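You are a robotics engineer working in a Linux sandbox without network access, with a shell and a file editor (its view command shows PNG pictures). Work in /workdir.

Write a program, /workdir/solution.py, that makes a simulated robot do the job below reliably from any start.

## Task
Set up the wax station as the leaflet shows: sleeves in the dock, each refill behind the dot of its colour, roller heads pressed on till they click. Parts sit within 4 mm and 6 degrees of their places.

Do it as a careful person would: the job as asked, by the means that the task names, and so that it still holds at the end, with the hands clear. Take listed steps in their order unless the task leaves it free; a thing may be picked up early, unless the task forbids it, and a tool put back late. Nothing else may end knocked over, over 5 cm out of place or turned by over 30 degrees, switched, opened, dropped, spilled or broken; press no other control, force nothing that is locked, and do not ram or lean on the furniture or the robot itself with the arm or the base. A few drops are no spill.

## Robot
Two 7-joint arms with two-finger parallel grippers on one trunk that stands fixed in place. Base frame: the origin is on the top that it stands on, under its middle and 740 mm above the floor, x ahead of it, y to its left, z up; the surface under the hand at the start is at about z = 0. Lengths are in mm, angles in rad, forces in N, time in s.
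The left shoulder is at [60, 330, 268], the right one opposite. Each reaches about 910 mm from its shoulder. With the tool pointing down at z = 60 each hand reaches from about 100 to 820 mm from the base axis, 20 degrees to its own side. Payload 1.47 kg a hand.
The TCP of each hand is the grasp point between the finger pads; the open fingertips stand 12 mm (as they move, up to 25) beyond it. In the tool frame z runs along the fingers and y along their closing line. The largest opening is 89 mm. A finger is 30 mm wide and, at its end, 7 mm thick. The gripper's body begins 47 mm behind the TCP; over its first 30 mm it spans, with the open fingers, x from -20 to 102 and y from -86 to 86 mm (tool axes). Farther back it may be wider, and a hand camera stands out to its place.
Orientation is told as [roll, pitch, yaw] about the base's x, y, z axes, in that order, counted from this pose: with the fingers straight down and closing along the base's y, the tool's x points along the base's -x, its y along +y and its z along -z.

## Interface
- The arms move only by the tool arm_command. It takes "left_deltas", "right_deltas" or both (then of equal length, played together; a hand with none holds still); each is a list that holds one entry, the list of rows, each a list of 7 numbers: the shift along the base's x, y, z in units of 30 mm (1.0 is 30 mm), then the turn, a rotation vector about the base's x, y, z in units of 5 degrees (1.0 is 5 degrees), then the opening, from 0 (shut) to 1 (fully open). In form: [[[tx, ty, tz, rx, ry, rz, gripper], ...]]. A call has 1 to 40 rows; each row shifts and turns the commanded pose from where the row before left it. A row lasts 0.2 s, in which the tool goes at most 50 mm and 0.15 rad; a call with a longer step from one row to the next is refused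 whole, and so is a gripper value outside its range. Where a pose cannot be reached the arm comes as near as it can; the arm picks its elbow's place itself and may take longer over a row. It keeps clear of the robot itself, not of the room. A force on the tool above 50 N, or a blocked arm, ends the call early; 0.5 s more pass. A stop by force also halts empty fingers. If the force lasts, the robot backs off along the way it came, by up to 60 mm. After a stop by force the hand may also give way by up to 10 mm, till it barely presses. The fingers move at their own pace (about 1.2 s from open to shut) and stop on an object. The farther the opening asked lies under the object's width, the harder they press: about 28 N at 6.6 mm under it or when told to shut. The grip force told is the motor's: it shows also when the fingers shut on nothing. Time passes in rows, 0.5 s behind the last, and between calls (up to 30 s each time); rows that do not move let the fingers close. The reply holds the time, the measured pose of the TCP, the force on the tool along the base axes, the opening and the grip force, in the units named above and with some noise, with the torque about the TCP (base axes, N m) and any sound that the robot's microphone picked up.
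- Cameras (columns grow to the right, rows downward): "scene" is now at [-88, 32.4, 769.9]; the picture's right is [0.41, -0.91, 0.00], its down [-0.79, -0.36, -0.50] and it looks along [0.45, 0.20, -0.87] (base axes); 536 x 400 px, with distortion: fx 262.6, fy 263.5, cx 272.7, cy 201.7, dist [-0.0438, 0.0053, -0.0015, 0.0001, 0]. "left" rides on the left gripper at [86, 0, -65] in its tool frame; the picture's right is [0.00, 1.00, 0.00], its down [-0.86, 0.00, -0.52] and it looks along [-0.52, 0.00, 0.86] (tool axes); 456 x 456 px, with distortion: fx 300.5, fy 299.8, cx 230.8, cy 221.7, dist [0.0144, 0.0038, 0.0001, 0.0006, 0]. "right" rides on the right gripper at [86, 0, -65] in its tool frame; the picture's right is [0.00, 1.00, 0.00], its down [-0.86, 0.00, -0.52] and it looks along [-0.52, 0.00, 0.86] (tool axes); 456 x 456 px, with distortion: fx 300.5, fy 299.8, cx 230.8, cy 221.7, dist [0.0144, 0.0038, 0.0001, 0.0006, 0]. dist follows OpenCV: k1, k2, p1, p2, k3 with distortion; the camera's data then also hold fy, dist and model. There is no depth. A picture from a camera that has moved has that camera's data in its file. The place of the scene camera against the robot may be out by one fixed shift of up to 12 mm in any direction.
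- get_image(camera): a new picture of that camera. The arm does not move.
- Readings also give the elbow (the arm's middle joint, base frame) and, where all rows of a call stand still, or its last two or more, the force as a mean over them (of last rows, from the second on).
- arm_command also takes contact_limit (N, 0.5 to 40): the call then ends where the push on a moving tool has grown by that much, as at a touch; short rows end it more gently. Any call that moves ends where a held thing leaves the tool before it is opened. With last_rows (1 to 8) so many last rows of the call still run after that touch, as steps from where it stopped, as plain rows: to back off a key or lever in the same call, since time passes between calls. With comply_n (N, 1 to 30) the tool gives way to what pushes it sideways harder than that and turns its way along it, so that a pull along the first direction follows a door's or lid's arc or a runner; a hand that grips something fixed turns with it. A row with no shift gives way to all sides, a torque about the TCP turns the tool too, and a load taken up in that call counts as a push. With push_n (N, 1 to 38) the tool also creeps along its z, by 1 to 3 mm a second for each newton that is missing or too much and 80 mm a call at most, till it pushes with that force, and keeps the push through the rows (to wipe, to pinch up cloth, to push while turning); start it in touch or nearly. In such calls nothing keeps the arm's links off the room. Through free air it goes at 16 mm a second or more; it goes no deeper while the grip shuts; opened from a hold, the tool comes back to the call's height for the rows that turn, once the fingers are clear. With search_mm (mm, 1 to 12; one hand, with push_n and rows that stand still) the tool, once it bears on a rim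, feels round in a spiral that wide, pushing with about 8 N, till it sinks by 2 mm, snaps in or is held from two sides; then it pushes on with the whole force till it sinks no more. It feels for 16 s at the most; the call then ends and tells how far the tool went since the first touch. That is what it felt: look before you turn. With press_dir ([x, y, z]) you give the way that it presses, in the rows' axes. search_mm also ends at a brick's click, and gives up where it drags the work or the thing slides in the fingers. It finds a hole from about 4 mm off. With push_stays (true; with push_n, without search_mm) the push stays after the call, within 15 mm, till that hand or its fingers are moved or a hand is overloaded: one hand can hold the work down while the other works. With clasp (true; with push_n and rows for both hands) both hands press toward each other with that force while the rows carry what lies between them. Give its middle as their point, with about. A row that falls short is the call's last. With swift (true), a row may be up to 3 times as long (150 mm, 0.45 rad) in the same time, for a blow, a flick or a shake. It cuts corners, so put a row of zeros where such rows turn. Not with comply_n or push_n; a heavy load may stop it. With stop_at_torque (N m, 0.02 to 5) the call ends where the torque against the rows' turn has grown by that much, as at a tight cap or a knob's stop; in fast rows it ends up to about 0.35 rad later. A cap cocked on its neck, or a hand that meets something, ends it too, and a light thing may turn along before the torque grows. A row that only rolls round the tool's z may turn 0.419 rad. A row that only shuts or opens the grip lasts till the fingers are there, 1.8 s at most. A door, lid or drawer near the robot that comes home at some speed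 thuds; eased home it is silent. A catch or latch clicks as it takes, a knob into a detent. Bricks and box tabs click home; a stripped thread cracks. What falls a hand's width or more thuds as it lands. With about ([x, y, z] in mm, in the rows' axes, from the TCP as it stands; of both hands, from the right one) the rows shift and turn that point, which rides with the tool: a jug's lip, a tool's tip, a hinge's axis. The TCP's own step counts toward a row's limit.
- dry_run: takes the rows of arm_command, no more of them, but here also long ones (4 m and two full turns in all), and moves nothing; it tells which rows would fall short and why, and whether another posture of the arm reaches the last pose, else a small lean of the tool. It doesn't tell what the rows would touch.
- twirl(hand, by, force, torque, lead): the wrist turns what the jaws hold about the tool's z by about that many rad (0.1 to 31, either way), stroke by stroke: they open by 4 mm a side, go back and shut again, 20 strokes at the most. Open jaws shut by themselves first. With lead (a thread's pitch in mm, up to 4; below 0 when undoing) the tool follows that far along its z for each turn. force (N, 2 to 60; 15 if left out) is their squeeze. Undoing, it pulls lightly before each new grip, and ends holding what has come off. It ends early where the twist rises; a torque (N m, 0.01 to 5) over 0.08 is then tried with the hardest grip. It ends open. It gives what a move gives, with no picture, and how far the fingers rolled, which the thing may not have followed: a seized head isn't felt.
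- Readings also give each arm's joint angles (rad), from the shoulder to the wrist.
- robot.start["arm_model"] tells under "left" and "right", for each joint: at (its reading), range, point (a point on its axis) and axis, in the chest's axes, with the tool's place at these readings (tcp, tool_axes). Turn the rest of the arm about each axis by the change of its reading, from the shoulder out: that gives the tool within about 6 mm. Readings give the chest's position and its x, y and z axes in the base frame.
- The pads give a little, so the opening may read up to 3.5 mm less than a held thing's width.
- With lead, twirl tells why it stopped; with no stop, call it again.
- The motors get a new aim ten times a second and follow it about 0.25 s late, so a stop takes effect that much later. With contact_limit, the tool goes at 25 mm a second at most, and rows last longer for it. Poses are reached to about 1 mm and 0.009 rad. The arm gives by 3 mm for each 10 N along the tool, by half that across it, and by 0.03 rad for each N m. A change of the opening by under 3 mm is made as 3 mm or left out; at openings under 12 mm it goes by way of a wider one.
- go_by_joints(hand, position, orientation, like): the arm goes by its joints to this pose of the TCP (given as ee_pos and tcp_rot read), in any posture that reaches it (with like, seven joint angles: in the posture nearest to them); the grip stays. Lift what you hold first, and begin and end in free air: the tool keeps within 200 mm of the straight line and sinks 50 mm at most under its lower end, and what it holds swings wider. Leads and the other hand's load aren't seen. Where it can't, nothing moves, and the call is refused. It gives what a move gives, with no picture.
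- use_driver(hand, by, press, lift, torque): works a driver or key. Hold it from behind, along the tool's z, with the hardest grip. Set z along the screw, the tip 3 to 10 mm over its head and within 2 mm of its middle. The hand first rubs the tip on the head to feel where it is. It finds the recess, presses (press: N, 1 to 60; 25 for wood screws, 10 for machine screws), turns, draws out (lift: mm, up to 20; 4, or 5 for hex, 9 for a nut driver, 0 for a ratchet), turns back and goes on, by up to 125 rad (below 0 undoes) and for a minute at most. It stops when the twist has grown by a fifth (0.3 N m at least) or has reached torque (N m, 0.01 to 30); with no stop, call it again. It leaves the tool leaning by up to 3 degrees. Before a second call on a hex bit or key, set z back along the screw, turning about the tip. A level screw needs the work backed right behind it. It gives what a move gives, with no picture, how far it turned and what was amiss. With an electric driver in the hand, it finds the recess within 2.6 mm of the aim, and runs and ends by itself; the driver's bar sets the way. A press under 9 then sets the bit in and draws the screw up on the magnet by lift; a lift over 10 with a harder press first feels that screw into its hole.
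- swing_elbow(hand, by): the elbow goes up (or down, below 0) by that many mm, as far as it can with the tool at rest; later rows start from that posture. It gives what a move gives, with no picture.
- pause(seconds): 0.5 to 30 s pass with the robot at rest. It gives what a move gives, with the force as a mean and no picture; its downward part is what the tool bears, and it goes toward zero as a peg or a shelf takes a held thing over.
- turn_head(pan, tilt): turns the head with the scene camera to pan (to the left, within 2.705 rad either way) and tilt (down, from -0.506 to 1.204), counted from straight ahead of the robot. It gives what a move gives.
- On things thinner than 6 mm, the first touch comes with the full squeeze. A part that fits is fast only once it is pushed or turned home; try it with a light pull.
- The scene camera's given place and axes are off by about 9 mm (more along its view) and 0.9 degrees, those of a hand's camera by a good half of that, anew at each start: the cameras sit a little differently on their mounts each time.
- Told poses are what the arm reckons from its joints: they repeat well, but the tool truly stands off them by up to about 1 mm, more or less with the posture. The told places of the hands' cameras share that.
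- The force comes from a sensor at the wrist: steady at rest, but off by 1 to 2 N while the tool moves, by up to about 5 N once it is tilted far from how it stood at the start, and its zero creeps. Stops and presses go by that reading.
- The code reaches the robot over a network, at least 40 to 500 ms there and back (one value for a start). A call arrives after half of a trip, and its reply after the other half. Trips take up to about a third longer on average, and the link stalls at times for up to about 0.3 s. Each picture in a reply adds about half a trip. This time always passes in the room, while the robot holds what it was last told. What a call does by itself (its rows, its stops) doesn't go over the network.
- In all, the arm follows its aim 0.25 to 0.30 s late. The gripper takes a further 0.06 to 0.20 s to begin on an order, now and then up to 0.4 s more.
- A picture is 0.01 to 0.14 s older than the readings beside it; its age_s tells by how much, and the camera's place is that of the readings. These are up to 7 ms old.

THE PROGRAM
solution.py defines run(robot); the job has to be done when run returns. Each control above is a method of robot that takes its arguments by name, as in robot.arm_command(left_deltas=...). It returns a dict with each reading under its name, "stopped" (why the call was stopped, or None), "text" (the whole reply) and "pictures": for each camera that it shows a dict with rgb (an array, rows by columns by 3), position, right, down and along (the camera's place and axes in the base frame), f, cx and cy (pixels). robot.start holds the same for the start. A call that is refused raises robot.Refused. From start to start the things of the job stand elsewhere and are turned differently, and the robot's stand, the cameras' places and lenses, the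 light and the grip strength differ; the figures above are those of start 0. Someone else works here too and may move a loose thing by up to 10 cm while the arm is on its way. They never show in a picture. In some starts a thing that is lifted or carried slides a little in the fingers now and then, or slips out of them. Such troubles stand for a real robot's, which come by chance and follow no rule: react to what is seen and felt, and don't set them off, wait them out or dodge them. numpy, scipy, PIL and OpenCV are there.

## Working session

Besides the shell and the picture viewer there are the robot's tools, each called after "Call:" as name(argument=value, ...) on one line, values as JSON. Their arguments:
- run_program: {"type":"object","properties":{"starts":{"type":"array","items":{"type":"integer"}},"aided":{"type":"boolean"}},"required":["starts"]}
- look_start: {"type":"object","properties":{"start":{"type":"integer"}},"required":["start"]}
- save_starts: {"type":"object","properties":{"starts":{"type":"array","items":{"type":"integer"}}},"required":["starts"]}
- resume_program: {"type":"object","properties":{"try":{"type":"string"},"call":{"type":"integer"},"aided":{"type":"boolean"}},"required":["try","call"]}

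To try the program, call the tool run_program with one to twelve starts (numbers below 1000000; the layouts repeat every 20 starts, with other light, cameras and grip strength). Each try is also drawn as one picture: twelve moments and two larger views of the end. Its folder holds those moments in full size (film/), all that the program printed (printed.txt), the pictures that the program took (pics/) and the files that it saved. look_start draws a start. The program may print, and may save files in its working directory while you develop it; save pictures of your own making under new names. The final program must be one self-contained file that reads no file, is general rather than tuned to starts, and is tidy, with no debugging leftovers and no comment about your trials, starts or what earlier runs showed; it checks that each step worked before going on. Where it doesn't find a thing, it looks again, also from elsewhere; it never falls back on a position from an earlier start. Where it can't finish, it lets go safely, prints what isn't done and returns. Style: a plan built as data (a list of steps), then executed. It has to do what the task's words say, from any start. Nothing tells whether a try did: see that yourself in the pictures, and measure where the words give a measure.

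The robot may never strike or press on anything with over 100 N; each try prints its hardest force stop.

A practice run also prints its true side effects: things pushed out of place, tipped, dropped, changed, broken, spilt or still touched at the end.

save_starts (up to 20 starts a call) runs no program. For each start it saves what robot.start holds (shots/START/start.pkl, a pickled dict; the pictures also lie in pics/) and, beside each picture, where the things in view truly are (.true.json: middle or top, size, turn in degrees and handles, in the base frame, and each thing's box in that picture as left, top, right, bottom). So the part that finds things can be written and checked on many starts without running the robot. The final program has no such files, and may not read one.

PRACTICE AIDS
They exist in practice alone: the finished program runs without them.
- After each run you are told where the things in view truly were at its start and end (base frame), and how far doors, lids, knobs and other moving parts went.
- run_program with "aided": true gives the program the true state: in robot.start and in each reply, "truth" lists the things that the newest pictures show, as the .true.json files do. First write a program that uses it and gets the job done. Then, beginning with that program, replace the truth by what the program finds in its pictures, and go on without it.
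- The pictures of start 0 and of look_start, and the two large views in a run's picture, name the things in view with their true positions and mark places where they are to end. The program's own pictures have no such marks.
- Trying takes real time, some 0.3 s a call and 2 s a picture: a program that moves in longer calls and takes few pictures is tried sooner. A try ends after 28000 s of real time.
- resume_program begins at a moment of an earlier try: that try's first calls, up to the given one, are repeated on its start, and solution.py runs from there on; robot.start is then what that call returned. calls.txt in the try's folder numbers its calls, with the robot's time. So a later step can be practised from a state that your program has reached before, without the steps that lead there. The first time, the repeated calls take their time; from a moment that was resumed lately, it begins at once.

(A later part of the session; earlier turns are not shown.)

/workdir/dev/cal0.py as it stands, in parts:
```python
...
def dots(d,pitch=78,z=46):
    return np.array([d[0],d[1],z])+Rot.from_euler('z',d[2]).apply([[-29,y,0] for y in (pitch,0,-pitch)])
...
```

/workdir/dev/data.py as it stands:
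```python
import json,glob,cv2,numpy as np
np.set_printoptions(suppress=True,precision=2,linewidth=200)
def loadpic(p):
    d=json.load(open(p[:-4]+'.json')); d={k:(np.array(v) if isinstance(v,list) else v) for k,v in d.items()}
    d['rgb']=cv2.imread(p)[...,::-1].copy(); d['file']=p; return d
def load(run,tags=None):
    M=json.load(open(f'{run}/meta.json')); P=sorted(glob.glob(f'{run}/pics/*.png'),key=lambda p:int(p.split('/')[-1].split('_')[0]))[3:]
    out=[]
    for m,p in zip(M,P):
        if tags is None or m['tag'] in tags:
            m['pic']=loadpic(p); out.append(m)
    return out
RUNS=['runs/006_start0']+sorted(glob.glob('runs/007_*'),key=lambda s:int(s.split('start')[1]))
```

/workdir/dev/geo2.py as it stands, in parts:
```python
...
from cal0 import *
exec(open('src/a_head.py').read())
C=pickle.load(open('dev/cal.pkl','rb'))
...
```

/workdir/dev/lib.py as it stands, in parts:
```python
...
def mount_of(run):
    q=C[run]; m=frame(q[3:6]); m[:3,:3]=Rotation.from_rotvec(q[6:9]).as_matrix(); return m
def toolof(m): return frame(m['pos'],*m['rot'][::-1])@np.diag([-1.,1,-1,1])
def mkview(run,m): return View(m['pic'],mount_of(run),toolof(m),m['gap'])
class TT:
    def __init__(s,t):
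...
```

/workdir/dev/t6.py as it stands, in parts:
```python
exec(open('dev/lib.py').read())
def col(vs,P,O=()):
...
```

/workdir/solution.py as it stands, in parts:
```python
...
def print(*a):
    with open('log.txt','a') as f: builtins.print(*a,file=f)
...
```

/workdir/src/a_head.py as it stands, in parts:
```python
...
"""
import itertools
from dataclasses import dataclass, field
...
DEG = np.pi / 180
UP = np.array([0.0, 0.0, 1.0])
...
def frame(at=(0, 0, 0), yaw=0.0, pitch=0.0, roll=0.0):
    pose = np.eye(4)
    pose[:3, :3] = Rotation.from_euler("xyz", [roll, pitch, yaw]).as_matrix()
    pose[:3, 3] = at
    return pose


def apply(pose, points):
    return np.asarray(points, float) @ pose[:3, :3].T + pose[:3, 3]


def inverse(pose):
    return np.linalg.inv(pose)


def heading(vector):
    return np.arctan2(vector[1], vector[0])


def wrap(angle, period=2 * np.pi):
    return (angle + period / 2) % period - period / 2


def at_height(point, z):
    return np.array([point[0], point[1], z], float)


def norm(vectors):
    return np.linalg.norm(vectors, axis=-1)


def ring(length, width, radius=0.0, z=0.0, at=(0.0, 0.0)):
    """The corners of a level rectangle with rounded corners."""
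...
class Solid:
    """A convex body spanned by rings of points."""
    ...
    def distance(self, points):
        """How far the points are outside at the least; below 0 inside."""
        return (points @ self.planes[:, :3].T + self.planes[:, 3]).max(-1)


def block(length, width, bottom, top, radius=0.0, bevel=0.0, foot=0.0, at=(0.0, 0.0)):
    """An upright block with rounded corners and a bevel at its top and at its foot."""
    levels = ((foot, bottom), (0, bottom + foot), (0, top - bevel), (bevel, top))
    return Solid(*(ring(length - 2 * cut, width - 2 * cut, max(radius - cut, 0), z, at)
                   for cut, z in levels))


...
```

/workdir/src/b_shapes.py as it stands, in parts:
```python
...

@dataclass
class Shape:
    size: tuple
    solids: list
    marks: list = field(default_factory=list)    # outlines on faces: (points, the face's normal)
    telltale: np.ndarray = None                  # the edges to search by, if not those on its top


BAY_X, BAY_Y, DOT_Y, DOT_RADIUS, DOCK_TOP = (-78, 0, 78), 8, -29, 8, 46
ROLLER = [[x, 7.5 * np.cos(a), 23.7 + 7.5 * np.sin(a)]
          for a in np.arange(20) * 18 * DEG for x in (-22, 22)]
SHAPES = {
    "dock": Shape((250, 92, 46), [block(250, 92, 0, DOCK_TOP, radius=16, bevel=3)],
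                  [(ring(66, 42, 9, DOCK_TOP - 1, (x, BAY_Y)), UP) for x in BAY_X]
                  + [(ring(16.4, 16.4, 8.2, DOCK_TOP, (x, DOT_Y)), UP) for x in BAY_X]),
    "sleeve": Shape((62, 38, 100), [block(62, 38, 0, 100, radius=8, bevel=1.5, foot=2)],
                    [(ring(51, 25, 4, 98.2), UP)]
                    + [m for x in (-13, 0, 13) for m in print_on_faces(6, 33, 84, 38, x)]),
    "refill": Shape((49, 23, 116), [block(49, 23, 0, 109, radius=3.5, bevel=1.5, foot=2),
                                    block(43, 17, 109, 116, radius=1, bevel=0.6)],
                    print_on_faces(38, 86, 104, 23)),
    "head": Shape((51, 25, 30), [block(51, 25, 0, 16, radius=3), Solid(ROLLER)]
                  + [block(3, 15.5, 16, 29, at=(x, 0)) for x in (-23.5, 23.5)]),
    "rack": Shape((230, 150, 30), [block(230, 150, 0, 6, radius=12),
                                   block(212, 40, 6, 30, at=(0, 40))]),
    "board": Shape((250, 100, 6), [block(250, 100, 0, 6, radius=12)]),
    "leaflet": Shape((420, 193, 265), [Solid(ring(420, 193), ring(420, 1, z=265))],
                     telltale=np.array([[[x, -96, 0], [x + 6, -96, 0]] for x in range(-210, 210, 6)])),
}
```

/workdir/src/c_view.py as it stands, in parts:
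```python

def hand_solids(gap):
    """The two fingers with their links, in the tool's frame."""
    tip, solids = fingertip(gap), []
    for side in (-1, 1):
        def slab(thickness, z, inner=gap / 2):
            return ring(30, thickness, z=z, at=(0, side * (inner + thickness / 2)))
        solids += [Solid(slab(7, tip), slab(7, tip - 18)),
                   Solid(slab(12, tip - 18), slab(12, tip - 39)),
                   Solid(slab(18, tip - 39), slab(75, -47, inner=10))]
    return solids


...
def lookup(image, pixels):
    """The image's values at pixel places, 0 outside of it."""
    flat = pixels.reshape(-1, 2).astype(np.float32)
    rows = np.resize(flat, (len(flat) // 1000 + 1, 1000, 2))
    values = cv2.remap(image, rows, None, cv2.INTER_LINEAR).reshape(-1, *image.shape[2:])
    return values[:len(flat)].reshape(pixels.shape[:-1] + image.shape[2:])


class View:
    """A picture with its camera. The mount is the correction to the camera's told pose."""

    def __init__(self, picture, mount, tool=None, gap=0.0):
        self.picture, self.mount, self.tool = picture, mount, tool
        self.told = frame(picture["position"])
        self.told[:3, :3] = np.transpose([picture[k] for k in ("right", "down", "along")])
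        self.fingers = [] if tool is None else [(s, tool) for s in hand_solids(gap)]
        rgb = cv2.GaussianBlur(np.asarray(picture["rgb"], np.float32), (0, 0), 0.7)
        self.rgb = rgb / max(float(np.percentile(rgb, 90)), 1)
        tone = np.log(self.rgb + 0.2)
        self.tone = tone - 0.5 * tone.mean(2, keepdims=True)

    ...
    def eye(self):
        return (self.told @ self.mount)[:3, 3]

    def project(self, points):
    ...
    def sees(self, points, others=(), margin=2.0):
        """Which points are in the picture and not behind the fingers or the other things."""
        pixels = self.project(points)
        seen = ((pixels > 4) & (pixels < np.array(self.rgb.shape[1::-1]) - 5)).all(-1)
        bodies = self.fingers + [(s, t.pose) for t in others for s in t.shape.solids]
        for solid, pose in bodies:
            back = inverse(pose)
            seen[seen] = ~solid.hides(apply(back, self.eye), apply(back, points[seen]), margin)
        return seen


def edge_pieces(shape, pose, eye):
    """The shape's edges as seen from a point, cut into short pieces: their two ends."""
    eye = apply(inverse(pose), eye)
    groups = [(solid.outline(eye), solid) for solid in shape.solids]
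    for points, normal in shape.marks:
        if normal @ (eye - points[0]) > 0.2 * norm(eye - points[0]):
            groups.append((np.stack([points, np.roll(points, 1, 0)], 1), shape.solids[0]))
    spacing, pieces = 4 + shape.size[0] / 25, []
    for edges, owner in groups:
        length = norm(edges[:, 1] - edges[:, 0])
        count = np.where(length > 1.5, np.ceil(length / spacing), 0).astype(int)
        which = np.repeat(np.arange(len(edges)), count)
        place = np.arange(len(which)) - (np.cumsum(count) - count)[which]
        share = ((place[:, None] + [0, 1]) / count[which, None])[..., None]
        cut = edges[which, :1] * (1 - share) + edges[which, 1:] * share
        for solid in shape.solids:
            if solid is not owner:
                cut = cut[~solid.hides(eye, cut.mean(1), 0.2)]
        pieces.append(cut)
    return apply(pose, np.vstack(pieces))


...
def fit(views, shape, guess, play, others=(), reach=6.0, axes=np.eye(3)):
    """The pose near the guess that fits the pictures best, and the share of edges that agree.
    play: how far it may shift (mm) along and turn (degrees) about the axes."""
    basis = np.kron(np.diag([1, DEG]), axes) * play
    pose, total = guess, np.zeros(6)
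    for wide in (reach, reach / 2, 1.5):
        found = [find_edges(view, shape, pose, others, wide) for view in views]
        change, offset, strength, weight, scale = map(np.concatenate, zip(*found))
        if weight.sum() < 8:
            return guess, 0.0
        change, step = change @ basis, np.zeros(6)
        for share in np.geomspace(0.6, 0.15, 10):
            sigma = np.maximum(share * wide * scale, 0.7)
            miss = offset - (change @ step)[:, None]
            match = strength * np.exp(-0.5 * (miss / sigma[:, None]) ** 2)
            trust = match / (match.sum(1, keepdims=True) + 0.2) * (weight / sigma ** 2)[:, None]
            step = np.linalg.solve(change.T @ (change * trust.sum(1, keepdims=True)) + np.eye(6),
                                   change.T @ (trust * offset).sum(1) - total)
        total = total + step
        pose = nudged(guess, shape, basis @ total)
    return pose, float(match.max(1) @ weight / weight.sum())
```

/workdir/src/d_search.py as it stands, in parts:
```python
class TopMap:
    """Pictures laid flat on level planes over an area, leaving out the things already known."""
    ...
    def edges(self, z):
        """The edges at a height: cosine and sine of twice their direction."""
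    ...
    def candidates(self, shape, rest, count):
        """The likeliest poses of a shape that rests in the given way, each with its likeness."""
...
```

```bash
cd /workdir && python3 - <<'E'
s=open('src/a_head.py').read()
s=s.replace('''        return (points @ self.planes[:, :3].T + self.planes[:, 3]).max(-1)
''','''        return (points @ self.planes[:, :3].T + self.planes[:, 3]).max(-1)

    def samples(self):
        """Points all through the body."""
        axes = [np.linspace(a, b, 3 + int(b - a) // 12) for a, b in zip(self.low, self.high)]
        grid = np.stack(np.meshgrid(*axes), -1).reshape(-1, 3)
        on_edges = np.linspace(self.edges[:, 0], self.edges[:, 1], 5).reshape(-1, 3)
        return np.vstack([grid[self.distance(grid) < 0.1], on_edges])
''')
s=s.replace('''def heading(''','''def shifted(pose, by):
    return frame(by) @ pose


def heading(''')
open('src/a_head.py','w').write(s)
s=open('src/c_view.py').read()
s=s.replace("def __init__(self, picture, mount, tool=None, gap=0.0):\n        self.picture, self.mount, self.tool = picture, mount, tool","def __init__(self, picture, mount, in_front):\n        self.picture, self.mount, self.in_front = picture, mount, in_front")
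s=s.replace("        self.fingers = [] if tool is None else [(s, tool) for s in hand_solids(gap)]\n","").replace("self.fingers +","self.in_front +").replace("weight.sum() < 8","weight.sum() < 5")
s=s.replace('''"""A picture with its camera. The mount is the correction to the camera's told pose."""''','''"""A picture with its camera. mount: the correction to the camera's told pose.
    in_front: the fingers and what they hold, as solids with their poses."""''')
s=s.replace('''

def edge_pieces''','''
    def tints(self, points, others=()):
        """Red over green and yellow over blue, at those of the points that are seen."""
        pixels = self.project(points)
        logs = np.log(lookup(self.rgb, pixels) + 0.03)[self.sees(points, others)]
        return logs @ [[1, 0.5], [-1, 0.5], [0, -1]]


def edge_pieces''')
open('src/c_view.py','w').write(s)
s=open('dev/lib.py').read()
s=s.replace("def mkview(run,m): return View(m['pic'],mount_of(run),toolof(m),m['gap'])","def mkview(run,m):\n    v=View(m['pic'],mount_of(run),[(s,toolof(m)) for s in finger_solids(round(m['gap']))]); v.tool=toolof(m); return v")
open('dev/lib.py','w').write(s)
s=open('src/b_shapes.py').read()
s=s[:s.index("def hand_solids")]
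s=s.replace('''    "sleeve": Shape''','''    "dot": Shape((16, 16, 0), [block(16.4, 16.4, -0.1, 0, radius=8.2)]),
    "sleeve": Shape''')
s+='''@dataclass
class Handling:
    """How a kind of part is held, and how it sits on the thing that takes it."""
    depths: tuple    # how far the fingertips reach down from its top, the best first
    seat: float      # the height of its foot over the foot of the thing that takes it
    entry: float     # its way from the rim to the seat


HANDLING = {"sleeve": Handling((34, 25, 17), 18, 28),
            "refill": Handling((25,), 12, 88),
            "head": Handling((27, 22), 108, 8)}
WHITE, BEIGE = (0.0, 0.0), (0.05, 0.13)


@dataclass(eq=False)
class Thing:
    kind: str
    tint: tuple = None
    pose: np.ndarray = None      # None while it is not known
    seated: bool = False

    @property
    def shape(self):
        return SHAPES[self.kind]

    @property
    def middle(self):
        return apply(self.pose, UP * self.shape.size[2] / 2)

    @property
    def corners(self):
        length, width, height = self.shape.size
        return apply(self.pose, np.vstack([ring(length, width), ring(length, width, z=height)]))

    @property
    def top(self):
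        return at_height(self.middle, self.corners[:, 2].max())

    @property
    def upright(self):
        return self.pose[2, 2] > np.cos(8 * DEG)

    def distance(self, points, above=-1.0):
        """How near the points come to those of its solids that rise above a height."""
        local = apply(inverse(self.pose), points)
        return min((s.distance(local).min() for s in self.shape.solids if s.high[2] > above),
                   default=np.inf)


# ---------------------------------------------------------------- the hand, in the tool's frame

TOOL_DOWN = np.diag([-1.0, 1.0, -1.0, 1.0])
OPEN = 88.8
CAMERA, CLEAR_SIGHT = np.array([86, 0, -65]), np.array([-0.35, 0, 0.937])
HAND_BODY = [block(122, 60, -100, -47, at=(41, 0)), block(100, 110, -260, -77, radius=30)]


def fingertip(gap):
    """How far the fingertips stand beyond the TCP: they swing on links of 55 mm."""
    return np.sqrt(55 ** 2 - (gap / 2 - 9) ** 2) - 30.5


@functools.cache
def finger_solids(gap):
    def slab(side, thickness, z, inner=gap / 2):
        return ring(30, thickness, z=z, at=(0, side * (inner + thickness / 2)))

    tip = fingertip(gap)
    return [solid for side in (-1, 1) for solid in (
        Solid(slab(side, 7, tip), slab(side, 7, tip - 18)),
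        Solid(slab(side, 12, tip - 18), slab(side, 12, tip - 39)),
        Solid(slab(side, 18, tip - 39), slab(side, 75, -47, inner=10)))]


@functools.cache
def hand_points(gap):
    return np.vstack([solid.samples() for solid in finger_solids(gap) + HAND_BODY])


def tool_pose(at, yaw, pitch=0.0):
    return frame(at, yaw, pitch) @ TOOL_DOWN


def tool_angles(tool):
    """Yaw, pitch and roll."""
    return Rotation.from_matrix((tool @ TOOL_DOWN)[:3, :3]).as_euler("xyz")[::-1].copy()
'''
open('src/b_shapes.py','w').write(s)
s=open('src/a_head.py').read().replace("import itertools","import functools\nimport itertools");open('src/a_head.py','w').write(s)
E
cat > src/e_arm.py <<'E'


# ---------------------------------------------------------------- moving

CRUISE = 215    # from this height of the TCP on, the empty hand clears all the things


class Setback(Exception):
    """Something was not as expected; the step starts over with a fresh look."""


class Arm:
    """One arm. Each move is planned from the measured pose."""

    def __init__(self, robot, side):
        self.robot, self.side, self.reply = robot, side, robot.start
        self.shoulder = np.array([60, 330 if side == "left" else -330, 268])
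        self.opening = OPEN
        self.yaw = tool_angles(self.tool)[0]    # counted on through full turns
        self.held = None                        # the thing in the fingers
        self.hold = np.eye(4)                   # its pose in the tool's frame
        self.width = 0.0                        # the gap of the fingers on it

    def read(self, name):
        return np.array(self.reply[f"{self.side}_{name}"], float)

    @property
    def at(self):
        return self.read("ee_pos")

    @property
    def tool(self):
        return frame(self.at, *self.read("tcp_rot")[::-1]) @ TOOL_DOWN

    @property
    def gap(self):
        return float(self.read("finger_gap"))

    @property
    def push(self):
        return self.read("wrist_force")[2]

    def heard(self, *sounds):
        lines = [line for line in self.reply["text"].splitlines() if "heard" in line]
        return any(sound in line for sound in sounds for line in lines)

    def wrist_turn(self, tool):
        """How far the wrist is turned from the middle of its range in this pose."""
        return wrap(tool_angles(tool)[0] - heading(tool[:3, 3] - self.shoulder) - 165 * DEG)

    def row(self, shift=(0, 0, 0), turn=(0, 0, 0)):
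        return np.r_[np.divide(shift, 30), np.divide(turn, 5 * DEG), self.opening / OPEN].tolist()

    def rows(self, *goals, pace=40.0):
        """The rows that lead through the poses, turning the way that the wrist can."""
        start, rows = np.r_[self.at, self.yaw, tool_angles(self.tool)[1:]], []
        for goal in goals:
            yaw = heading(goal[:3, 3] - self.shoulder) + 165 * DEG + self.wrist_turn(goal)
            end = np.r_[goal[:3, 3], yaw, tool_angles(goal)[1:]]
            count = 1 + int(max(norm((end - start)[:3]) / pace, norm((end - start)[3:]) / 0.13))
            path = [frame(p[:3], *p[3:]) for p in np.linspace(start, end, count + 1)]
            rows += [self.row((b - a)[:3, 3], Rotation.from_matrix(b[:3, :3] @ a[:3, :3].T).as_rotvec())
                     for a, b in zip(path, path[1:])]
            start = end
        return rows

    def play(self, rows, **options):
        """Runs the rows; tells whether they ran to their end."""
        for first in range(0, len(rows), 40):
            self.reply = self.robot.arm_command(**{f"{self.side}_deltas": [rows[first:first + 40]]},
                                                **options)
            self.yaw += wrap(tool_angles(self.tool)[0] - self.yaw)
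            trace(self, rows, options)  # DEV
            if self.held:
                self.held.pose = self.tool @ self.hold
                if "left the tool" in self.reply["text"] or self.gap < self.width - 4:
                    self.held = None
                    raise Setback("it slipped out of the fingers")
            if self.reply["stopped"]:
                return False
        return True

    def move(self, *goals, pace=40.0):
        """Moves through free air."""
        if not self.play(self.rows(*goals, pace=pace) + [self.row()]):
            raise Setback("the arm was stopped on its way")
        if norm(self.at - goals[-1][:3, 3]) > 15:
            raise Setback("the arm does not reach there")

    def trim(self, goal):
        """Takes out what the last move has left of the way to a pose."""
        for _ in range(3):
            if norm((self.at - goal[:3, 3])[:2]) > 0.4 or np.abs(self.tool - goal)[:3, :3].max() > 0.004:
                self.move(goal)

    def feel(self, goal, limit, pace=5.0):
        """Moves slowly till a touch of that many N; tells how far the goal is still ahead."""
        self.play(self.rows(goal, pace=pace), contact_limit=limit)
        return (goal[:3, 3] - self.at) @ self.tool[:3, 2]

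    def grip(self, opening):
        self.opening = min(opening, OPEN)
        self.play([self.row()])

    def travel(self, goal, height=CRUISE):
        """Goes up to a safe height, across, and down to the pose."""
        stops = [shifted(pose, UP * (height - pose[2, 3]))
                 for pose in (self.tool, goal) if pose[2, 3] < height - 3]
        self.move(*stops, goal)


def viewpoint(target, distance, yaw, pitch):
    """The tool's pose for a look at a point past the fingers, at least from that distance."""
    tool = tool_pose(target, yaw, pitch)
    sight, camera = tool[:3, :3] @ CLEAR_SIGHT, tool[:3, :3] @ CAMERA
    distance = max(distance, (target[2] - camera[2] - CRUISE) / sight[2])
    return shifted(tool, -distance * sight - camera)
E
cat > src/f_scene.py <<'E'


# ---------------------------------------------------------------- knowing where things are

WORK_AREA = ((40, -480), (720, 800))
# Rows of looks across the table: the x looked at, the distance, the hand's yaw and pitch (degrees).
SWEEPS = ((310, 430, 90, 25), (200, 380, 70, 15), (430, 420, 110, 15))
SWEEP_Y = (-250, -60, 130, 320, 510)
# Looks at the dock for the camera's mount: the point looked at (from the dock), distance, yaw, pitch.
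MOUNT_LOOKS = (((-20, 0), 260, 160, 0), ((-20, 0), 260, 110, 28), ((-110, -20), 250, 90, 0),
               ((0, 70), 250, 90, 0), ((0, -50), 320, 90, 0), ((-20, 0), 250, 55, -10),
               ((-20, 0), 300, 15, 20), ((-20, 0), 250, 5, 0))
RESTS = (frame(), frame(roll=90 * DEG), frame(pitch=90 * DEG))
FOUND = 0.45    # a thing counts as seen from this share of agreeing edges on


def resting(shape, turn, support):
    """The pose of a shape that is so turned and rests at a height, its middle over the origin."""
    height = np.abs(turn[2, :3]) @ shape.size
    return frame(UP * (support + height / 2)) @ turn @ frame(-UP * shape.size[2] / 2)


class Scene:
    """The things on the table, as the arm's hand camera finds them."""

    def __init__(self, arm):
        self.arm = arm
        self.mount, self.white = np.eye(4), None
        self.dock = Thing("dock")
        self.furniture = [Thing("rack"), Thing("board"), Thing("leaflet")]
        self.parts = []
        self.dots = []

    def others(self, thing=None):
        return [t for t in [self.dock] + self.furniture + self.parts
                if t.pose is not None and t is not thing and t is not self.arm.held]

    def picture(self):
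        arm = self.arm
        in_front = [(solid, arm.tool) for solid in finger_solids(round(arm.gap))]
        if arm.held:
            in_front += [(solid, shifted(arm.held.pose, -UP * slide))
                         for solid in arm.held.shape.solids for slide in (0, 10)]
        return View(arm.robot.get_image(camera=arm.side)["pictures"][arm.side], self.mount, in_front)

    def travel(self, goal):
        """Takes the hand there, with what it holds, over all the things."""
        arm, height = self.arm, CRUISE
        if arm.held:
            tallest = max(t.top[2] for t in self.others() if t.kind != "leaflet")
            height = max(height, tallest + 30 + arm.at[2] - arm.held.corners[:, 2].min())
        arm.travel(goal, height)

    def look(self, tool):
        self.travel(tool)
        return self.picture()

    def measure(self, thing, views, play=(5, 5, 0, 0, 0, 5), reach=6.0, guess=None):
        """Fits a thing to the pictures, starting where it is believed to be: pose and score."""
        guess = thing.pose if guess is None else guess
        near = [t for t in self.others(thing) if t.distance(guess[None, :3, 3], above=10) < 150]
        return fit(views, thing.shape, guess, play, near, reach)

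    def colour_match(self, thing, pose, views):
        """From 0 to 1: how well the best of the pictures shows the thing's colour at a pose."""
        middle = apply(pose, UP * thing.shape.size[2] / 2)
        points = edge_pieces(thing.shape, pose, middle + UP * 1e5).mean(1)
        inward = (middle - points) * [1, 1, 0]
        points += inward * (0.07 if thing.kind == "sleeve" else 0.3)
        strength, best = norm(np.array(thing.tint)), 0.0
        for view in views:
            tints = view.tints(points, self.others(thing))
            if len(tints) > len(points) / 3:
                tint = np.median(tints, 0) - self.white
                if strength > 0.3:
                    tint *= min(1, strength / (norm(tint) + 1e-6))
                best = max(best, np.exp(-(norm(tint - thing.tint) / (0.2 + 0.3 * strength)) ** 4))
        return best

    def survey(self):
        """Finds the dock and all that is loose; looks from more places while a thing is missing."""
        views = []
        for x, distance, yaw, pitch in SWEEPS:
            for y in sorted(SWEEP_Y, reverse=bool(self.arm.at[1] > 130)):
                views.append(self.look(viewpoint((x, y, 0), distance, yaw * DEG, pitch * DEG)))
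            loose = [part for part in self.parts if not part.seated and part is not self.arm.held]
            for thing in loose + self.furniture:
                thing.pose = None
            if not self.find_dock(views):
                continue
            for thing in self.furniture:
                thing.pose = self.find_large(thing, views, self.others())
            if self.find_parts(views, (4,)) or self.find_parts(views, (18, 32, 46)):
                return

    def find_large(self, thing, views, known):
        wide = thing.kind == "leaflet"
        fits = [fit(views, thing.shape, guess @ frame(yaw=turn), (20, 20, 0, 0, 0, 6), known,
                    reach=20 if wide else 8)
                for guess, _ in TopMap(views, WORK_AREA, known, 4).candidates(thing.shape, frame(), 8 if wide else 3)
                for turn in (0, np.pi)]
        pose, score = max(fits, key=lambda found: found[1])
        note("large", thing.kind, pose, [round(f[1], 2) for f in fits])  # DEV
        return pose if score > 0.3 else None

    def find_dock(self, views):
        pose = self.find_large(self.dock, views, [])
        if pose is None:
            return False
        self.move_dock(pose)
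        return bool(self.parts) or self.study_dock(views)

    def move_dock(self, pose):
        for part in self.parts:
            if part.seated:
                part.pose = pose @ inverse(self.dock.pose) @ part.pose
        self.dock.pose = pose

    def study_dock(self, views):
        """Calibrates the camera's mount on the dots and reads their colours."""
        dock = self.dock
        views = views + [self.look(viewpoint(dock.top + [*spot, 0], distance, yaw * DEG, pitch * DEG))
                         for spot, distance, yaw, pitch in MOUNT_LOOKS]
        if not all(self.calibrate(views, reach) for reach in (16, 8, 4)):
            dock.pose = None
            return False

        def tints(x):
            points = apply(dock.pose, ring(6, 6, 3, DOCK_TOP, (x, DOT_Y)))
            return np.vstack([view.tints(points) for view in views])

        self.white = np.median(np.vstack([tints(-39), tints(39)]), 0)
        for x in BAY_X:
            seen = tints(x) - self.white
            self.dots.append(tuple(np.median(seen[norm(seen) >= np.median(norm(seen))], 0)))
            self.parts += [Thing("sleeve", WHITE), Thing("refill", self.dots[-1]), Thing("head", BEIGE)]
        note("dots", np.array(self.dots).ravel(), self.white)  # DEV
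        return True

    def calibrate(self, views, reach):
        """Adjusts the mount and the dock's pose till the dots agree in all the pictures."""
        dock, sightings = self.dock, []
        for view in views:
            pose, score = fit([view], dock.shape, dock.pose, (reach, reach, reach / 2, 0, 0, 3), reach=reach)
            for spot in [(x, DOT_Y, DOCK_TOP) for x in BAY_X if score > FOUND]:
                dot, sure = fit([view], SHAPES["dot"], pose @ frame(spot), (2, 2, 0, 0, 0, 0), reach=3)
                if sure > 0.7 and view.sees(apply(dot, ring(18, 18))).all():
                    sightings.append((view, spot, view.project(dot[:3, 3])))
        if len(sightings) < 8:
            return False

        def misses(q):
            self.mount[:] = frame(q[:3], *q[3:6] * DEG)
            dock.pose = frame((q[6], q[7], 0), q[8] * DEG)
            errors = [view.project(apply(dock.pose, spot)) - pixel for view, spot, pixel in sightings]
            return np.r_[np.ravel(errors), q[:6] / 30]

        start = np.r_[np.zeros(6), dock.pose[:2, 3], heading(dock.pose[:, 0]) / DEG]
        errors = misses(least_squares(misses, start, loss="soft_l1", f_scale=0.3, x_scale="jac").x)
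        note("calib", len(sightings), np.sqrt(np.mean(errors ** 2)), dock.pose, self.mount)  # DEV
        return np.median(np.abs(errors)) < 1

    def find_parts(self, views, supports):
        """Gives each missing part the best place that is left; tells whether none is missing."""
        missing = [part for part in self.parts if part.pose is None]
        top_map, proposals = TopMap(views, WORK_AREA, [t for t in self.others() if t.top[2] > 35], 2), []
        for kind, turn, support in itertools.product(HANDLING, RESTS, supports):
            wanted, shape = [part for part in missing if part.kind == kind], SHAPES[kind]
            if not wanted:
                continue
            tilt = 0 if turn is RESTS[0] else 6
            for guess, likeness in top_map.candidates(shape, resting(shape, turn, support), 4 + 2 * len(wanted)):
                middle = apply(guess, [UP * shape.size[2] / 2])
                best = sorted((v for v in views if v.sees(middle)[0]), key=lambda v: norm(v.eye - middle[0]))[:4]
                if best:
                    pose, score = self.measure(wanted[0], best, (6, 6, 4, tilt, tilt, 6), guess=guess)
                    if score > FOUND - 0.1:
                        proposals += [(score * self.colour_match(part, pose, best), part, pose, best)
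                                      for part in wanted]
                        note("  cand", kind, pose, "%.2f %.2f %.2f" % (likeness, score, max(p[0] for p in proposals[-len(wanted):])))  # DEV
        for score, part, pose, best in sorted(proposals, key=lambda proposal: -proposal[0]):
            body = apply(pose, part.shape.solids[0].samples())
            if (part.pose is None and score > FOUND
                    and all(t.distance(body) > -5 for t in self.others() if t.top[2] > 31 or t in self.parts)):
                part.pose = pose
                note("found", part.kind, pose, score)  # DEV
        return all(part.pose is not None for part in self.parts)
E
cat > src/g_work.py <<'E'


# ---------------------------------------------------------------- the work

@dataclass
class Step:
    """Put a part of this kind into, or onto, what stands in this bay."""
    kind: str
    bay: int
    after: "Step" = None    # the step that brings the thing that takes the part
    part: Thing = None      # the part, once it sits there

    def __str__(self):
        return f"{self.kind} in bay {self.bay + 1}"


@dataclass
class Grasp:
    hold: np.ndarray    # the part's pose in the tool's frame
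    width: float
    opening: float

    def tool(self, pose):
        return pose @ inverse(self.hold)


WRIST_RANGE = 135 * DEG
RETRY_OFFSETS = ((0, 0), (0, 0), (2, 0), (-2, 0), (0, 2), (0, -2), (4, 0), (-4, 0))


class Worker:
    def __init__(self, robot):
        self.arm, self.idle_arm = Arm(robot, "left"), Arm(robot, "right")
        self.scene = Scene(self.arm)
        self.stale = True    # the table has to be looked over before the next try

    def make_room(self):
        """Takes the idle arm out of the way and opens the working hand."""
        self.idle_arm.travel(tool_pose((260, -600, 340), 0), height=340)
        self.arm.move(shifted(self.arm.tool, UP * max(0, 330 - self.arm.at[2])))

    def do(self, step):
        """Does one step; tells what stood in the way if that fails."""
        if step.after and not step.after.part:
            return f"there is no {step.after}"
        for _ in range(8):
            try:
                if self.stale:
                    self.scene.survey()
                    self.stale = False
                return self.attempt(step)
            except (Setback, self.arm.robot.Refused) as setback:
                reason, self.stale = str(setback), True
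                note("SETBACK", step, reason)  # DEV
                self.let_go()
        return reason

    def attempt(self, step):
        note("STEP", step)  # DEV
        part = self.choose(step)
        grasp = self.pick(part, lambda: self.grasp_for(part, step))
        self.insert(part, step, grasp)
        clicked = step.kind != "head" or self.press(self.arm.at[2] - 12)
        self.release(grasp.width + 14)
        if not clicked:
            self.press_with_fingertips(part)
        self.check(part, step)

    def seat(self, step):
        """The pose of the step's part once it is home."""
        lift = UP * HANDLING[step.kind].seat
        if step.after:
            return step.after.part.pose @ frame(lift)
        return self.scene.dock.pose @ frame(lift + [BAY_X[step.bay], BAY_Y, 0])

    def choose(self, step):
        """The loose part for the step that is the easiest to take."""
        scene = self.scene
        parts = [p for p in scene.parts if p.kind == step.kind and not p.seated and p.pose is not None
                 and (p.kind != "refill" or p.tint == scene.dots[step.bay])]
        if not parts:
            raise Setback(f"the {step.kind if scene.parts else 'dock'} was not found")
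        return min(parts, key=lambda part: self.grasp_for(part, step)[0])

    def room(self, tool, opening, part):
        """How far the hand is from all things but the part."""
        points = apply(tool, hand_points(round(opening)))
        return min(t.distance(points, above=10) for t in self.scene.others(part))

    def grasp_for(self, part, step):
        """The best grasp from above that has room both here and at the seat, after its cost."""
        length, width, height = part.shape.size
        options = [(np.inf, None)]
        for quarter, (rank, depth), play in itertools.product(
                range(4), enumerate(HANDLING[part.kind].depths), (8, 6, 4, 2.5)):
            across = length if quarter % 2 else width
            hold = inverse(tool_pose(UP * (height - depth + fingertip(across)), quarter * 90 * DEG))
            grasp = Grasp(hold, across, across + 2 * play)
            tool = grasp.tool(part.pose)
            turn = abs(self.arm.wrist_turn(tool))
            if turn < WRIST_RANGE:
                room = min(play, self.room(tool, grasp.opening, part))
                if room > 1:
                    options.append((20 / room + rank + 6 * (quarter % 2) + turn, grasp))
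        return min(options, key=lambda option: option[0])

    def pick(self, part, plan_grasp):
        """Measures the part from near by, takes it and checks the hold."""
        arm, scene = self.arm, self.scene

        def update(views, play):
            pose, score = scene.measure(part, views, play)
            note("  measure", part.kind, pose, score, scene.colour_match(part, pose, views))  # DEV
            if score < FOUND:
                raise Setback(f"the {part.kind} is not where it was seen")
            part.pose = pose

        def planned():
            grasp = plan_grasp()[1]
            if not grasp:
                raise Setback(f"there is no room for the fingers at the {part.kind}")
            return grasp

        if part.pose[0, 1] < 0:
            part.pose = part.pose @ frame(yaw=np.pi)
        tool = planned().tool(part.pose)
        aslant = tool_angles(tool)[0] - np.sign(arm.wrist_turn(tool)) * 40 * DEG
        arm.opening = OPEN
        views = [scene.look(viewpoint(part.top, 190, aslant, 15 * DEG))]
        update(views, (8, 8, 0, 0, 0, 8))
        grasp = planned()
        arm.opening = grasp.opening
        tool = grasp.tool(part.pose)
        views.append(scene.look(shifted(tool, UP * (part.top[2] + 42 - tool[2, 3]))))
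        update(views[1:], (2, 2, 1, 0, 0, 2))
        update(views, (3, 3, 3, 0, 0, 3))
        tool = grasp.tool(part.pose)
        note("  grasp", tool, grasp.width, grasp.opening, self.room(tool, grasp.opening, part))  # DEV
        arm.trim(shifted(tool, UP * (arm.at[2] - tool[2, 3])))
        if arm.feel(tool, 6) > 3:
            raise Setback(f"the fingers met something beside the {part.kind}")
        arm.trim(tool)
        arm.grip(0)
        if abs(arm.gap - grasp.width) > 4:
            arm.grip(grasp.opening)
            raise Setback(f"the fingers missed the {part.kind}")
        slip = (inverse(arm.tool) @ tool)[:3, 3] * [1, 0, 1]
        arm.hold, arm.width = shifted(grasp.hold, slip), arm.gap
        pose, score = fit([scene.picture()], part.shape, arm.tool @ arm.hold, (3, 0.5, 0.5, 0, 0, 0.5),
                          axes=arm.tool[:3, :3])
        note("  gripped", slip, arm.gap, (inverse(arm.tool) @ pose - arm.hold)[:3, 3], score)  # DEV
        arm.held = part
        arm.move(shifted(arm.tool, UP * (CRUISE - arm.at[2])), pace=15)
        return grasp

    def feel_for_slide(self):
        """Looks how far the held part has slid down between the fingers."""
        arm = self.arm
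        view = self.scene.picture()
        view.in_front = view.in_front[:6]
        fits = [fit([view], arm.held.shape, shifted(arm.held.pose, -UP * slide), (0.5, 0.5, 2, 0, 0, 0.5),
                    reach=3, axes=arm.tool[:3, :3]) for slide in range(-6, 19, 3)]
        pose, score = max(fits, key=lambda found: found[1])
        note("  slide", (pose - arm.held.pose)[:3, 3], score, [round(f[1], 2) for f in fits], inhand(arm))  # DEV
        arm.held.pose = shifted(arm.held.pose, UP * (pose - arm.held.pose)[2, 3])
        arm.hold = inverse(arm.tool) @ arm.held.pose

    def home_tool(self, step):
        """The tool's pose with the held part in its seat. A refill's label faces the dots."""
        arm, seat = self.arm, self.seat(step)
        seats = [seat, seat @ frame(yaw=np.pi)]
        if step.kind == "refill":
            seats = [max(seats, key=lambda pose: pose[:, 1] @ self.scene.dock.pose[:, 1])]
        return min((pose @ inverse(arm.hold) for pose in seats),
                   key=lambda tool: abs(arm.wrist_turn(tool) + 60 * DEG))

    def insert(self, part, step, grasp):
        """Measures the seat from over it and lowers the part in; tries beside it if it meets the rim."""
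        arm, scene, entry = self.arm, self.scene, HANDLING[step.kind].entry
        base = step.after.part if step.after else scene.dock
        for offset in RETRY_OFFSETS:
            over = shifted(self.home_tool(step), UP * (entry + 50))
            over[2, 3] = max(over[2, 3], arm.at[2], 150 + arm.at[2] - part.corners[:, 2].min())
            view = scene.look(over @ frame((-55, 0, 0)))
            pose, score = scene.measure(base, [view], (4, 4, 0, 0, 0, 2), reach=5)
            note("  base", base.kind, pose, score, (pose - base.pose)[:3, 3])  # DEV
            if score < FOUND:
                scene.survey()
                continue
            base.pose = pose
            scene.travel(shifted(self.home_tool(step), UP * (entry + 22)))
            self.feel_for_slide()
            home = self.home_tool(step) @ frame((*offset, 0))
            arm.move(shifted(home, UP * (entry + 9)), pace=10)
            arm.trim(shifted(home, UP * (entry + 9)))
            left = arm.feel(shifted(home, -UP * 8), 10, pace=2 if step.kind == "head" else 5) - 8
            note("  INSERT", step, offset, "left", left, arm.read("wrist_force"))  # DEV
            if left < max(entry / 2, 7.5):
                return
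            arm.move(shifted(home, UP * (entry + 22)), pace=10)
        raise Setback(f"the {part.kind} does not go in")

    def press(self, lowest):
        """Pushes straight down, harder and harder; tells whether it clicked."""
        arm, line = self.arm, self.arm.at
        for _ in range(20):
            if arm.heard("snap", "click"):
                return True
            if arm.push > 41 or arm.at[2] < lowest or not arm.play([arm.row(at_height(line - arm.at, -2))]):
                break
            note("    press", arm.at - line, arm.read("wrist_force"))  # DEV
        return arm.heard("snap", "click")

    def ease(self):
        """Takes the push off what the hand bears on."""
        arm, line = self.arm, self.arm.at
        for _ in range(6):
            if arm.push > 5:
                arm.play([arm.row(at_height(line - arm.at, min(0.35 * arm.push, 6)))])

    def release(self, opening):
        arm = self.arm
        self.ease()
        arm.held = None
        arm.grip(opening)
        arm.move(shifted(arm.tool, UP * max(CRUISE - arm.at[2], 45)), pace=20)

    def press_with_fingertips(self, head):
        note("  FINGERTIPS")  # DEV

    def check(self, part, step):
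        """Looks from two places whether the part sits in its seat."""
        arm, scene, seat = self.arm, self.scene, self.seat(step)
        arm.opening = OPEN
        over = tool_pose(at_height(seat[:3, 3], CRUISE + 10), heading(scene.dock.pose[:, 0]) + np.pi)
        views = [scene.look(over @ frame((aside, 0, 0))) for aside in (0, -60)]
        pose, score = scene.measure(part, views, (3, 3, 4, 0, 0, 3), guess=seat)
        note("  CHECK", part.kind, pose, (pose - seat)[:3, 3], score)  # DEV
        if score < FOUND or abs(pose[2, 3] - seat[2, 3]) > 2.5:
            raise Setback(f"the {part.kind} does not sit in its place")
        part.pose, part.seated, step.part = shifted(pose, UP * (seat - pose)[2, 3]), True, part

    def let_go(self):
        arm = self.arm
        if arm.held:
            arm.feel(shifted(arm.tool, -UP * arm.at[2]), 5)
        self.release(max(arm.opening, arm.gap + 10))

    def withdraw(self):
        self.scene.travel(tool_pose((260, 330, 340), 90 * DEG))


def make_plan():
    """The leaflet's order: all sleeves, then all refills, then all heads."""
    plan = []
    for kind, bay in itertools.product(HANDLING, range(len(BAY_X))):
        plan.append(Step(kind, bay, after=plan[-len(BAY_X)] if kind != "sleeve" else None))
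    return plan


def run(robot):
    robot = Spy(robot)  # DEV
    worker = Worker(robot)
    robot.worker = worker  # DEV
    worker.make_room()
    for step in make_plan():
        reason = worker.do(step)
        if reason:
            print(f"Not done: {step}, because {reason}.")
    worker.withdraw()
E
cat > dev/spy.py <<'E'


import json, time as _time
class Spy:
    me = None
    def __init__(s, r):
        s.r = r; s.start = r.start; s.Refused = r.Refused; s.meta = []; s.truth = []; s.n = 0; Spy.me = s; s.worker = None
    def __getattr__(s, k):
        f = getattr(s.r, k)
        def g(**a):
            s.n += 1
            return f(**a)
        return g
    def get_image(s, camera):
        s.n += 1
        r = s.r.get_image(camera=camera); T = r.get('truth') or []; s.truth = T['things'] if isinstance(T, dict) else T
        import sys
        f = sys._getframe(1); names = []
        while f and len(names) < 5: names.append(f.f_code.co_name); f = f.f_back
        tag = [n for n in names if n not in ('picture', 'look', '<listcomp>', '<lambda>')][0]
        a = s.worker.arm
        s.meta.append(dict(tag=tag, n=s.n, cam=camera, truth=s.truth, pos=a.at, rot=a.read('tcp_rot'), gap=a.gap, t=a.reply['time'], mount=s.worker.scene.mount.copy(), held=a.held and a.held.kind, hold=a.hold))
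        json.dump(s.meta, open('meta.json', 'w'), default=lambda a: np.asarray(a).tolist())
        return r
def _fmt(a, kind=None):
    if isinstance(a, np.ndarray) and a.shape == (4, 4):
        t = "<%.1f %.1f %.1f y%.1f t%.0f>" % (*a[:3, 3], heading(a[:, 0]) / DEG, np.arccos(np.clip(a[2, 2], -1, 1)) / DEG)
        key = dict(sleeve='heater sleeve', refill='wax refill', head='roller head', dock='dock').get(kind)
        T = [u for u in (Spy.me.truth if Spy.me else []) if key and u['name'].endswith(key)]
        if T:
            c = apply(a, UP * SHAPES[kind].size[2] / 2); u = min(T, key=lambda u: norm(c - u['centre']))
            t += "(err %.1f %.1f %.1f y%.1f)" % (*(c - u['centre']), wrap(heading(a[:, 0]) / DEG - u['yaw'], 180))
        return t
    if isinstance(a, np.ndarray): return '[' + ' '.join('%.2f' % v for v in a.ravel()) + ']'
    if isinstance(a, float): return '%.2f' % a
    return str(a)
def note(*a):
    kind = next((x for x in a if isinstance(x, str) and x in SHAPES), None)
    line = ' '.join(_fmt(x, kind) for x in a)
    if not Spy.me: return print(line)
    with open('log.txt', 'a') as f: print('#%d' % Spy.me.n, line, file=f)
def inhand(arm):
    return _fmt(arm.held.pose, arm.held.kind)
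def trace(arm, rows, options):
    ex = [l[:110] for l in arm.reply['text'].split('\n') if l and not l.startswith(('left', 'right', 'chest', 'head pan', 'time', 'stops so far')) and "row's line" not in l]
    if ex: note('    !', ex, arm.at, arm.gap)
    with open('trace.txt', 'a') as f: print('#%d' % Spy.me.n, arm.reply['time'], arm.side, len(rows), options, *[_fmt(x) for x in (arm.at, arm.read('tcp_rot') / DEG, arm.read('wrist_force'), arm.gap, arm.read('elbow'), arm.read('joint angles'))], file=f)
E
cat > dev/build.py <<'E'
import sys,glob,re
s=''.join(open(f).read() for f in sorted(glob.glob('src/[a-z]_*.py')))
if sys.argv[1]=='final': s=''.join(l for l in s.splitlines(True) if not l.rstrip().endswith('# DEV'))
else:
    s+=open('dev/spy.py').read()
    for f in sys.argv[2:]: s+='\n'+open(f).read()
compile(s,'solution.py','exec'); open('solution.py','w').write(s); print(len(s.splitlines()),'lines')
E
cp solution.py dev/collect.py; python3 dev/build.py dev && python3 -c "import solution"
```

```text
978 linesTraceback (most recent call last):
  File "<stdin>", line 39, in <module>
ValueError: substring not found
Traceback (most recent call last):
  File "<string>", line 1, in <module>
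    import solution
  File "/workdir/solution.py", line 667, in <module>
    class Step:
  File "/workdir/solution.py", line 672, in Step
    part: Thing = None      # the part, once it sits there
          ^^^^^
NameError: name 'Thing' is not defined. Did you mean: 'ring'?
```

Call:
run_program(starts=[2], aided=true)

```text
start 2: the program crashed; ended at 0 s after 0 calls; force stops 0; side effects: none; picture: runs/008_start2/film.png
truly, at the start (base frame, mm): wax heater dock middle [349.0, 135.0, 23.0], turned -91.0 degrees; heater sleeve middle [308.0, 540.0, 56.0], turned 38.0 degrees; honey wax refill middle [360.0, -140.0, 66.0], turned -90.0 degrees; heater sleeve middle [320.0, 420.0, 56.0], turned -90.0 degrees; aloe wax refill middle [360.0, -212.0, 66.0], turned -90.0 degrees; heater sleeve middle [320.0, 332.0, 56.0], turned -90.0 degrees; berry wax refill middle [360.0, -68.0, 66.0], turned -90.0 degrees; roller head middle [280.0, -60.0, 21.0], turned -90.0 degrees; roller head middle [280.0, -140.0, 21.0], turned -90.0 degrees; roller head middle [298.0, -235.0, 21.0], turned 76.0 degrees; wax station leaflet middle [582.0, 129.0, 133.0], turned -92.0 degrees; wax refill board middle [320.0, -140.0, 15.0], turned -90.0 degrees
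truly, at the end (base frame, mm): wax heater dock middle [349.0, 135.0, 23.0], turned -91.0 degrees; heater sleeve middle [308.0, 540.0, 56.0], turned 38.0 degrees; honey wax refill middle [360.0, -140.0, 66.0], turned -90.0 degrees; heater sleeve middle [320.0, 420.0, 56.0], turned -90.0 degrees; aloe wax refill middle [360.0, -212.0, 66.0], turned -90.0 degrees; heater sleeve middle [320.0, 332.0, 56.0], turned -90.0 degrees; berry wax refill middle [360.0, -68.0, 66.0], turned -90.0 degrees; roller head middle [280.0, -60.0, 21.0], turned -90.0 degrees; roller head middle [280.0, -140.0, 21.0], turned -90.0 degrees; roller head middle [298.0, -235.0, 21.0], turned 76.0 degrees; wax station leaflet middle [582.0, 129.0, 133.0], turned -92.0 degrees; wax refill board middle [320.0, -140.0, 15.0], turned -90.0 degrees
Traceback (most recent call last):
  File "solution.py", line 667, in <module>
    class Step:
  File "solution.py", line 672, in Step
    part: Thing = None      # the part, once it sits there
          ^^^^^
NameError: name 'Thing' is not defined. Did you mean: 'ring'?
```

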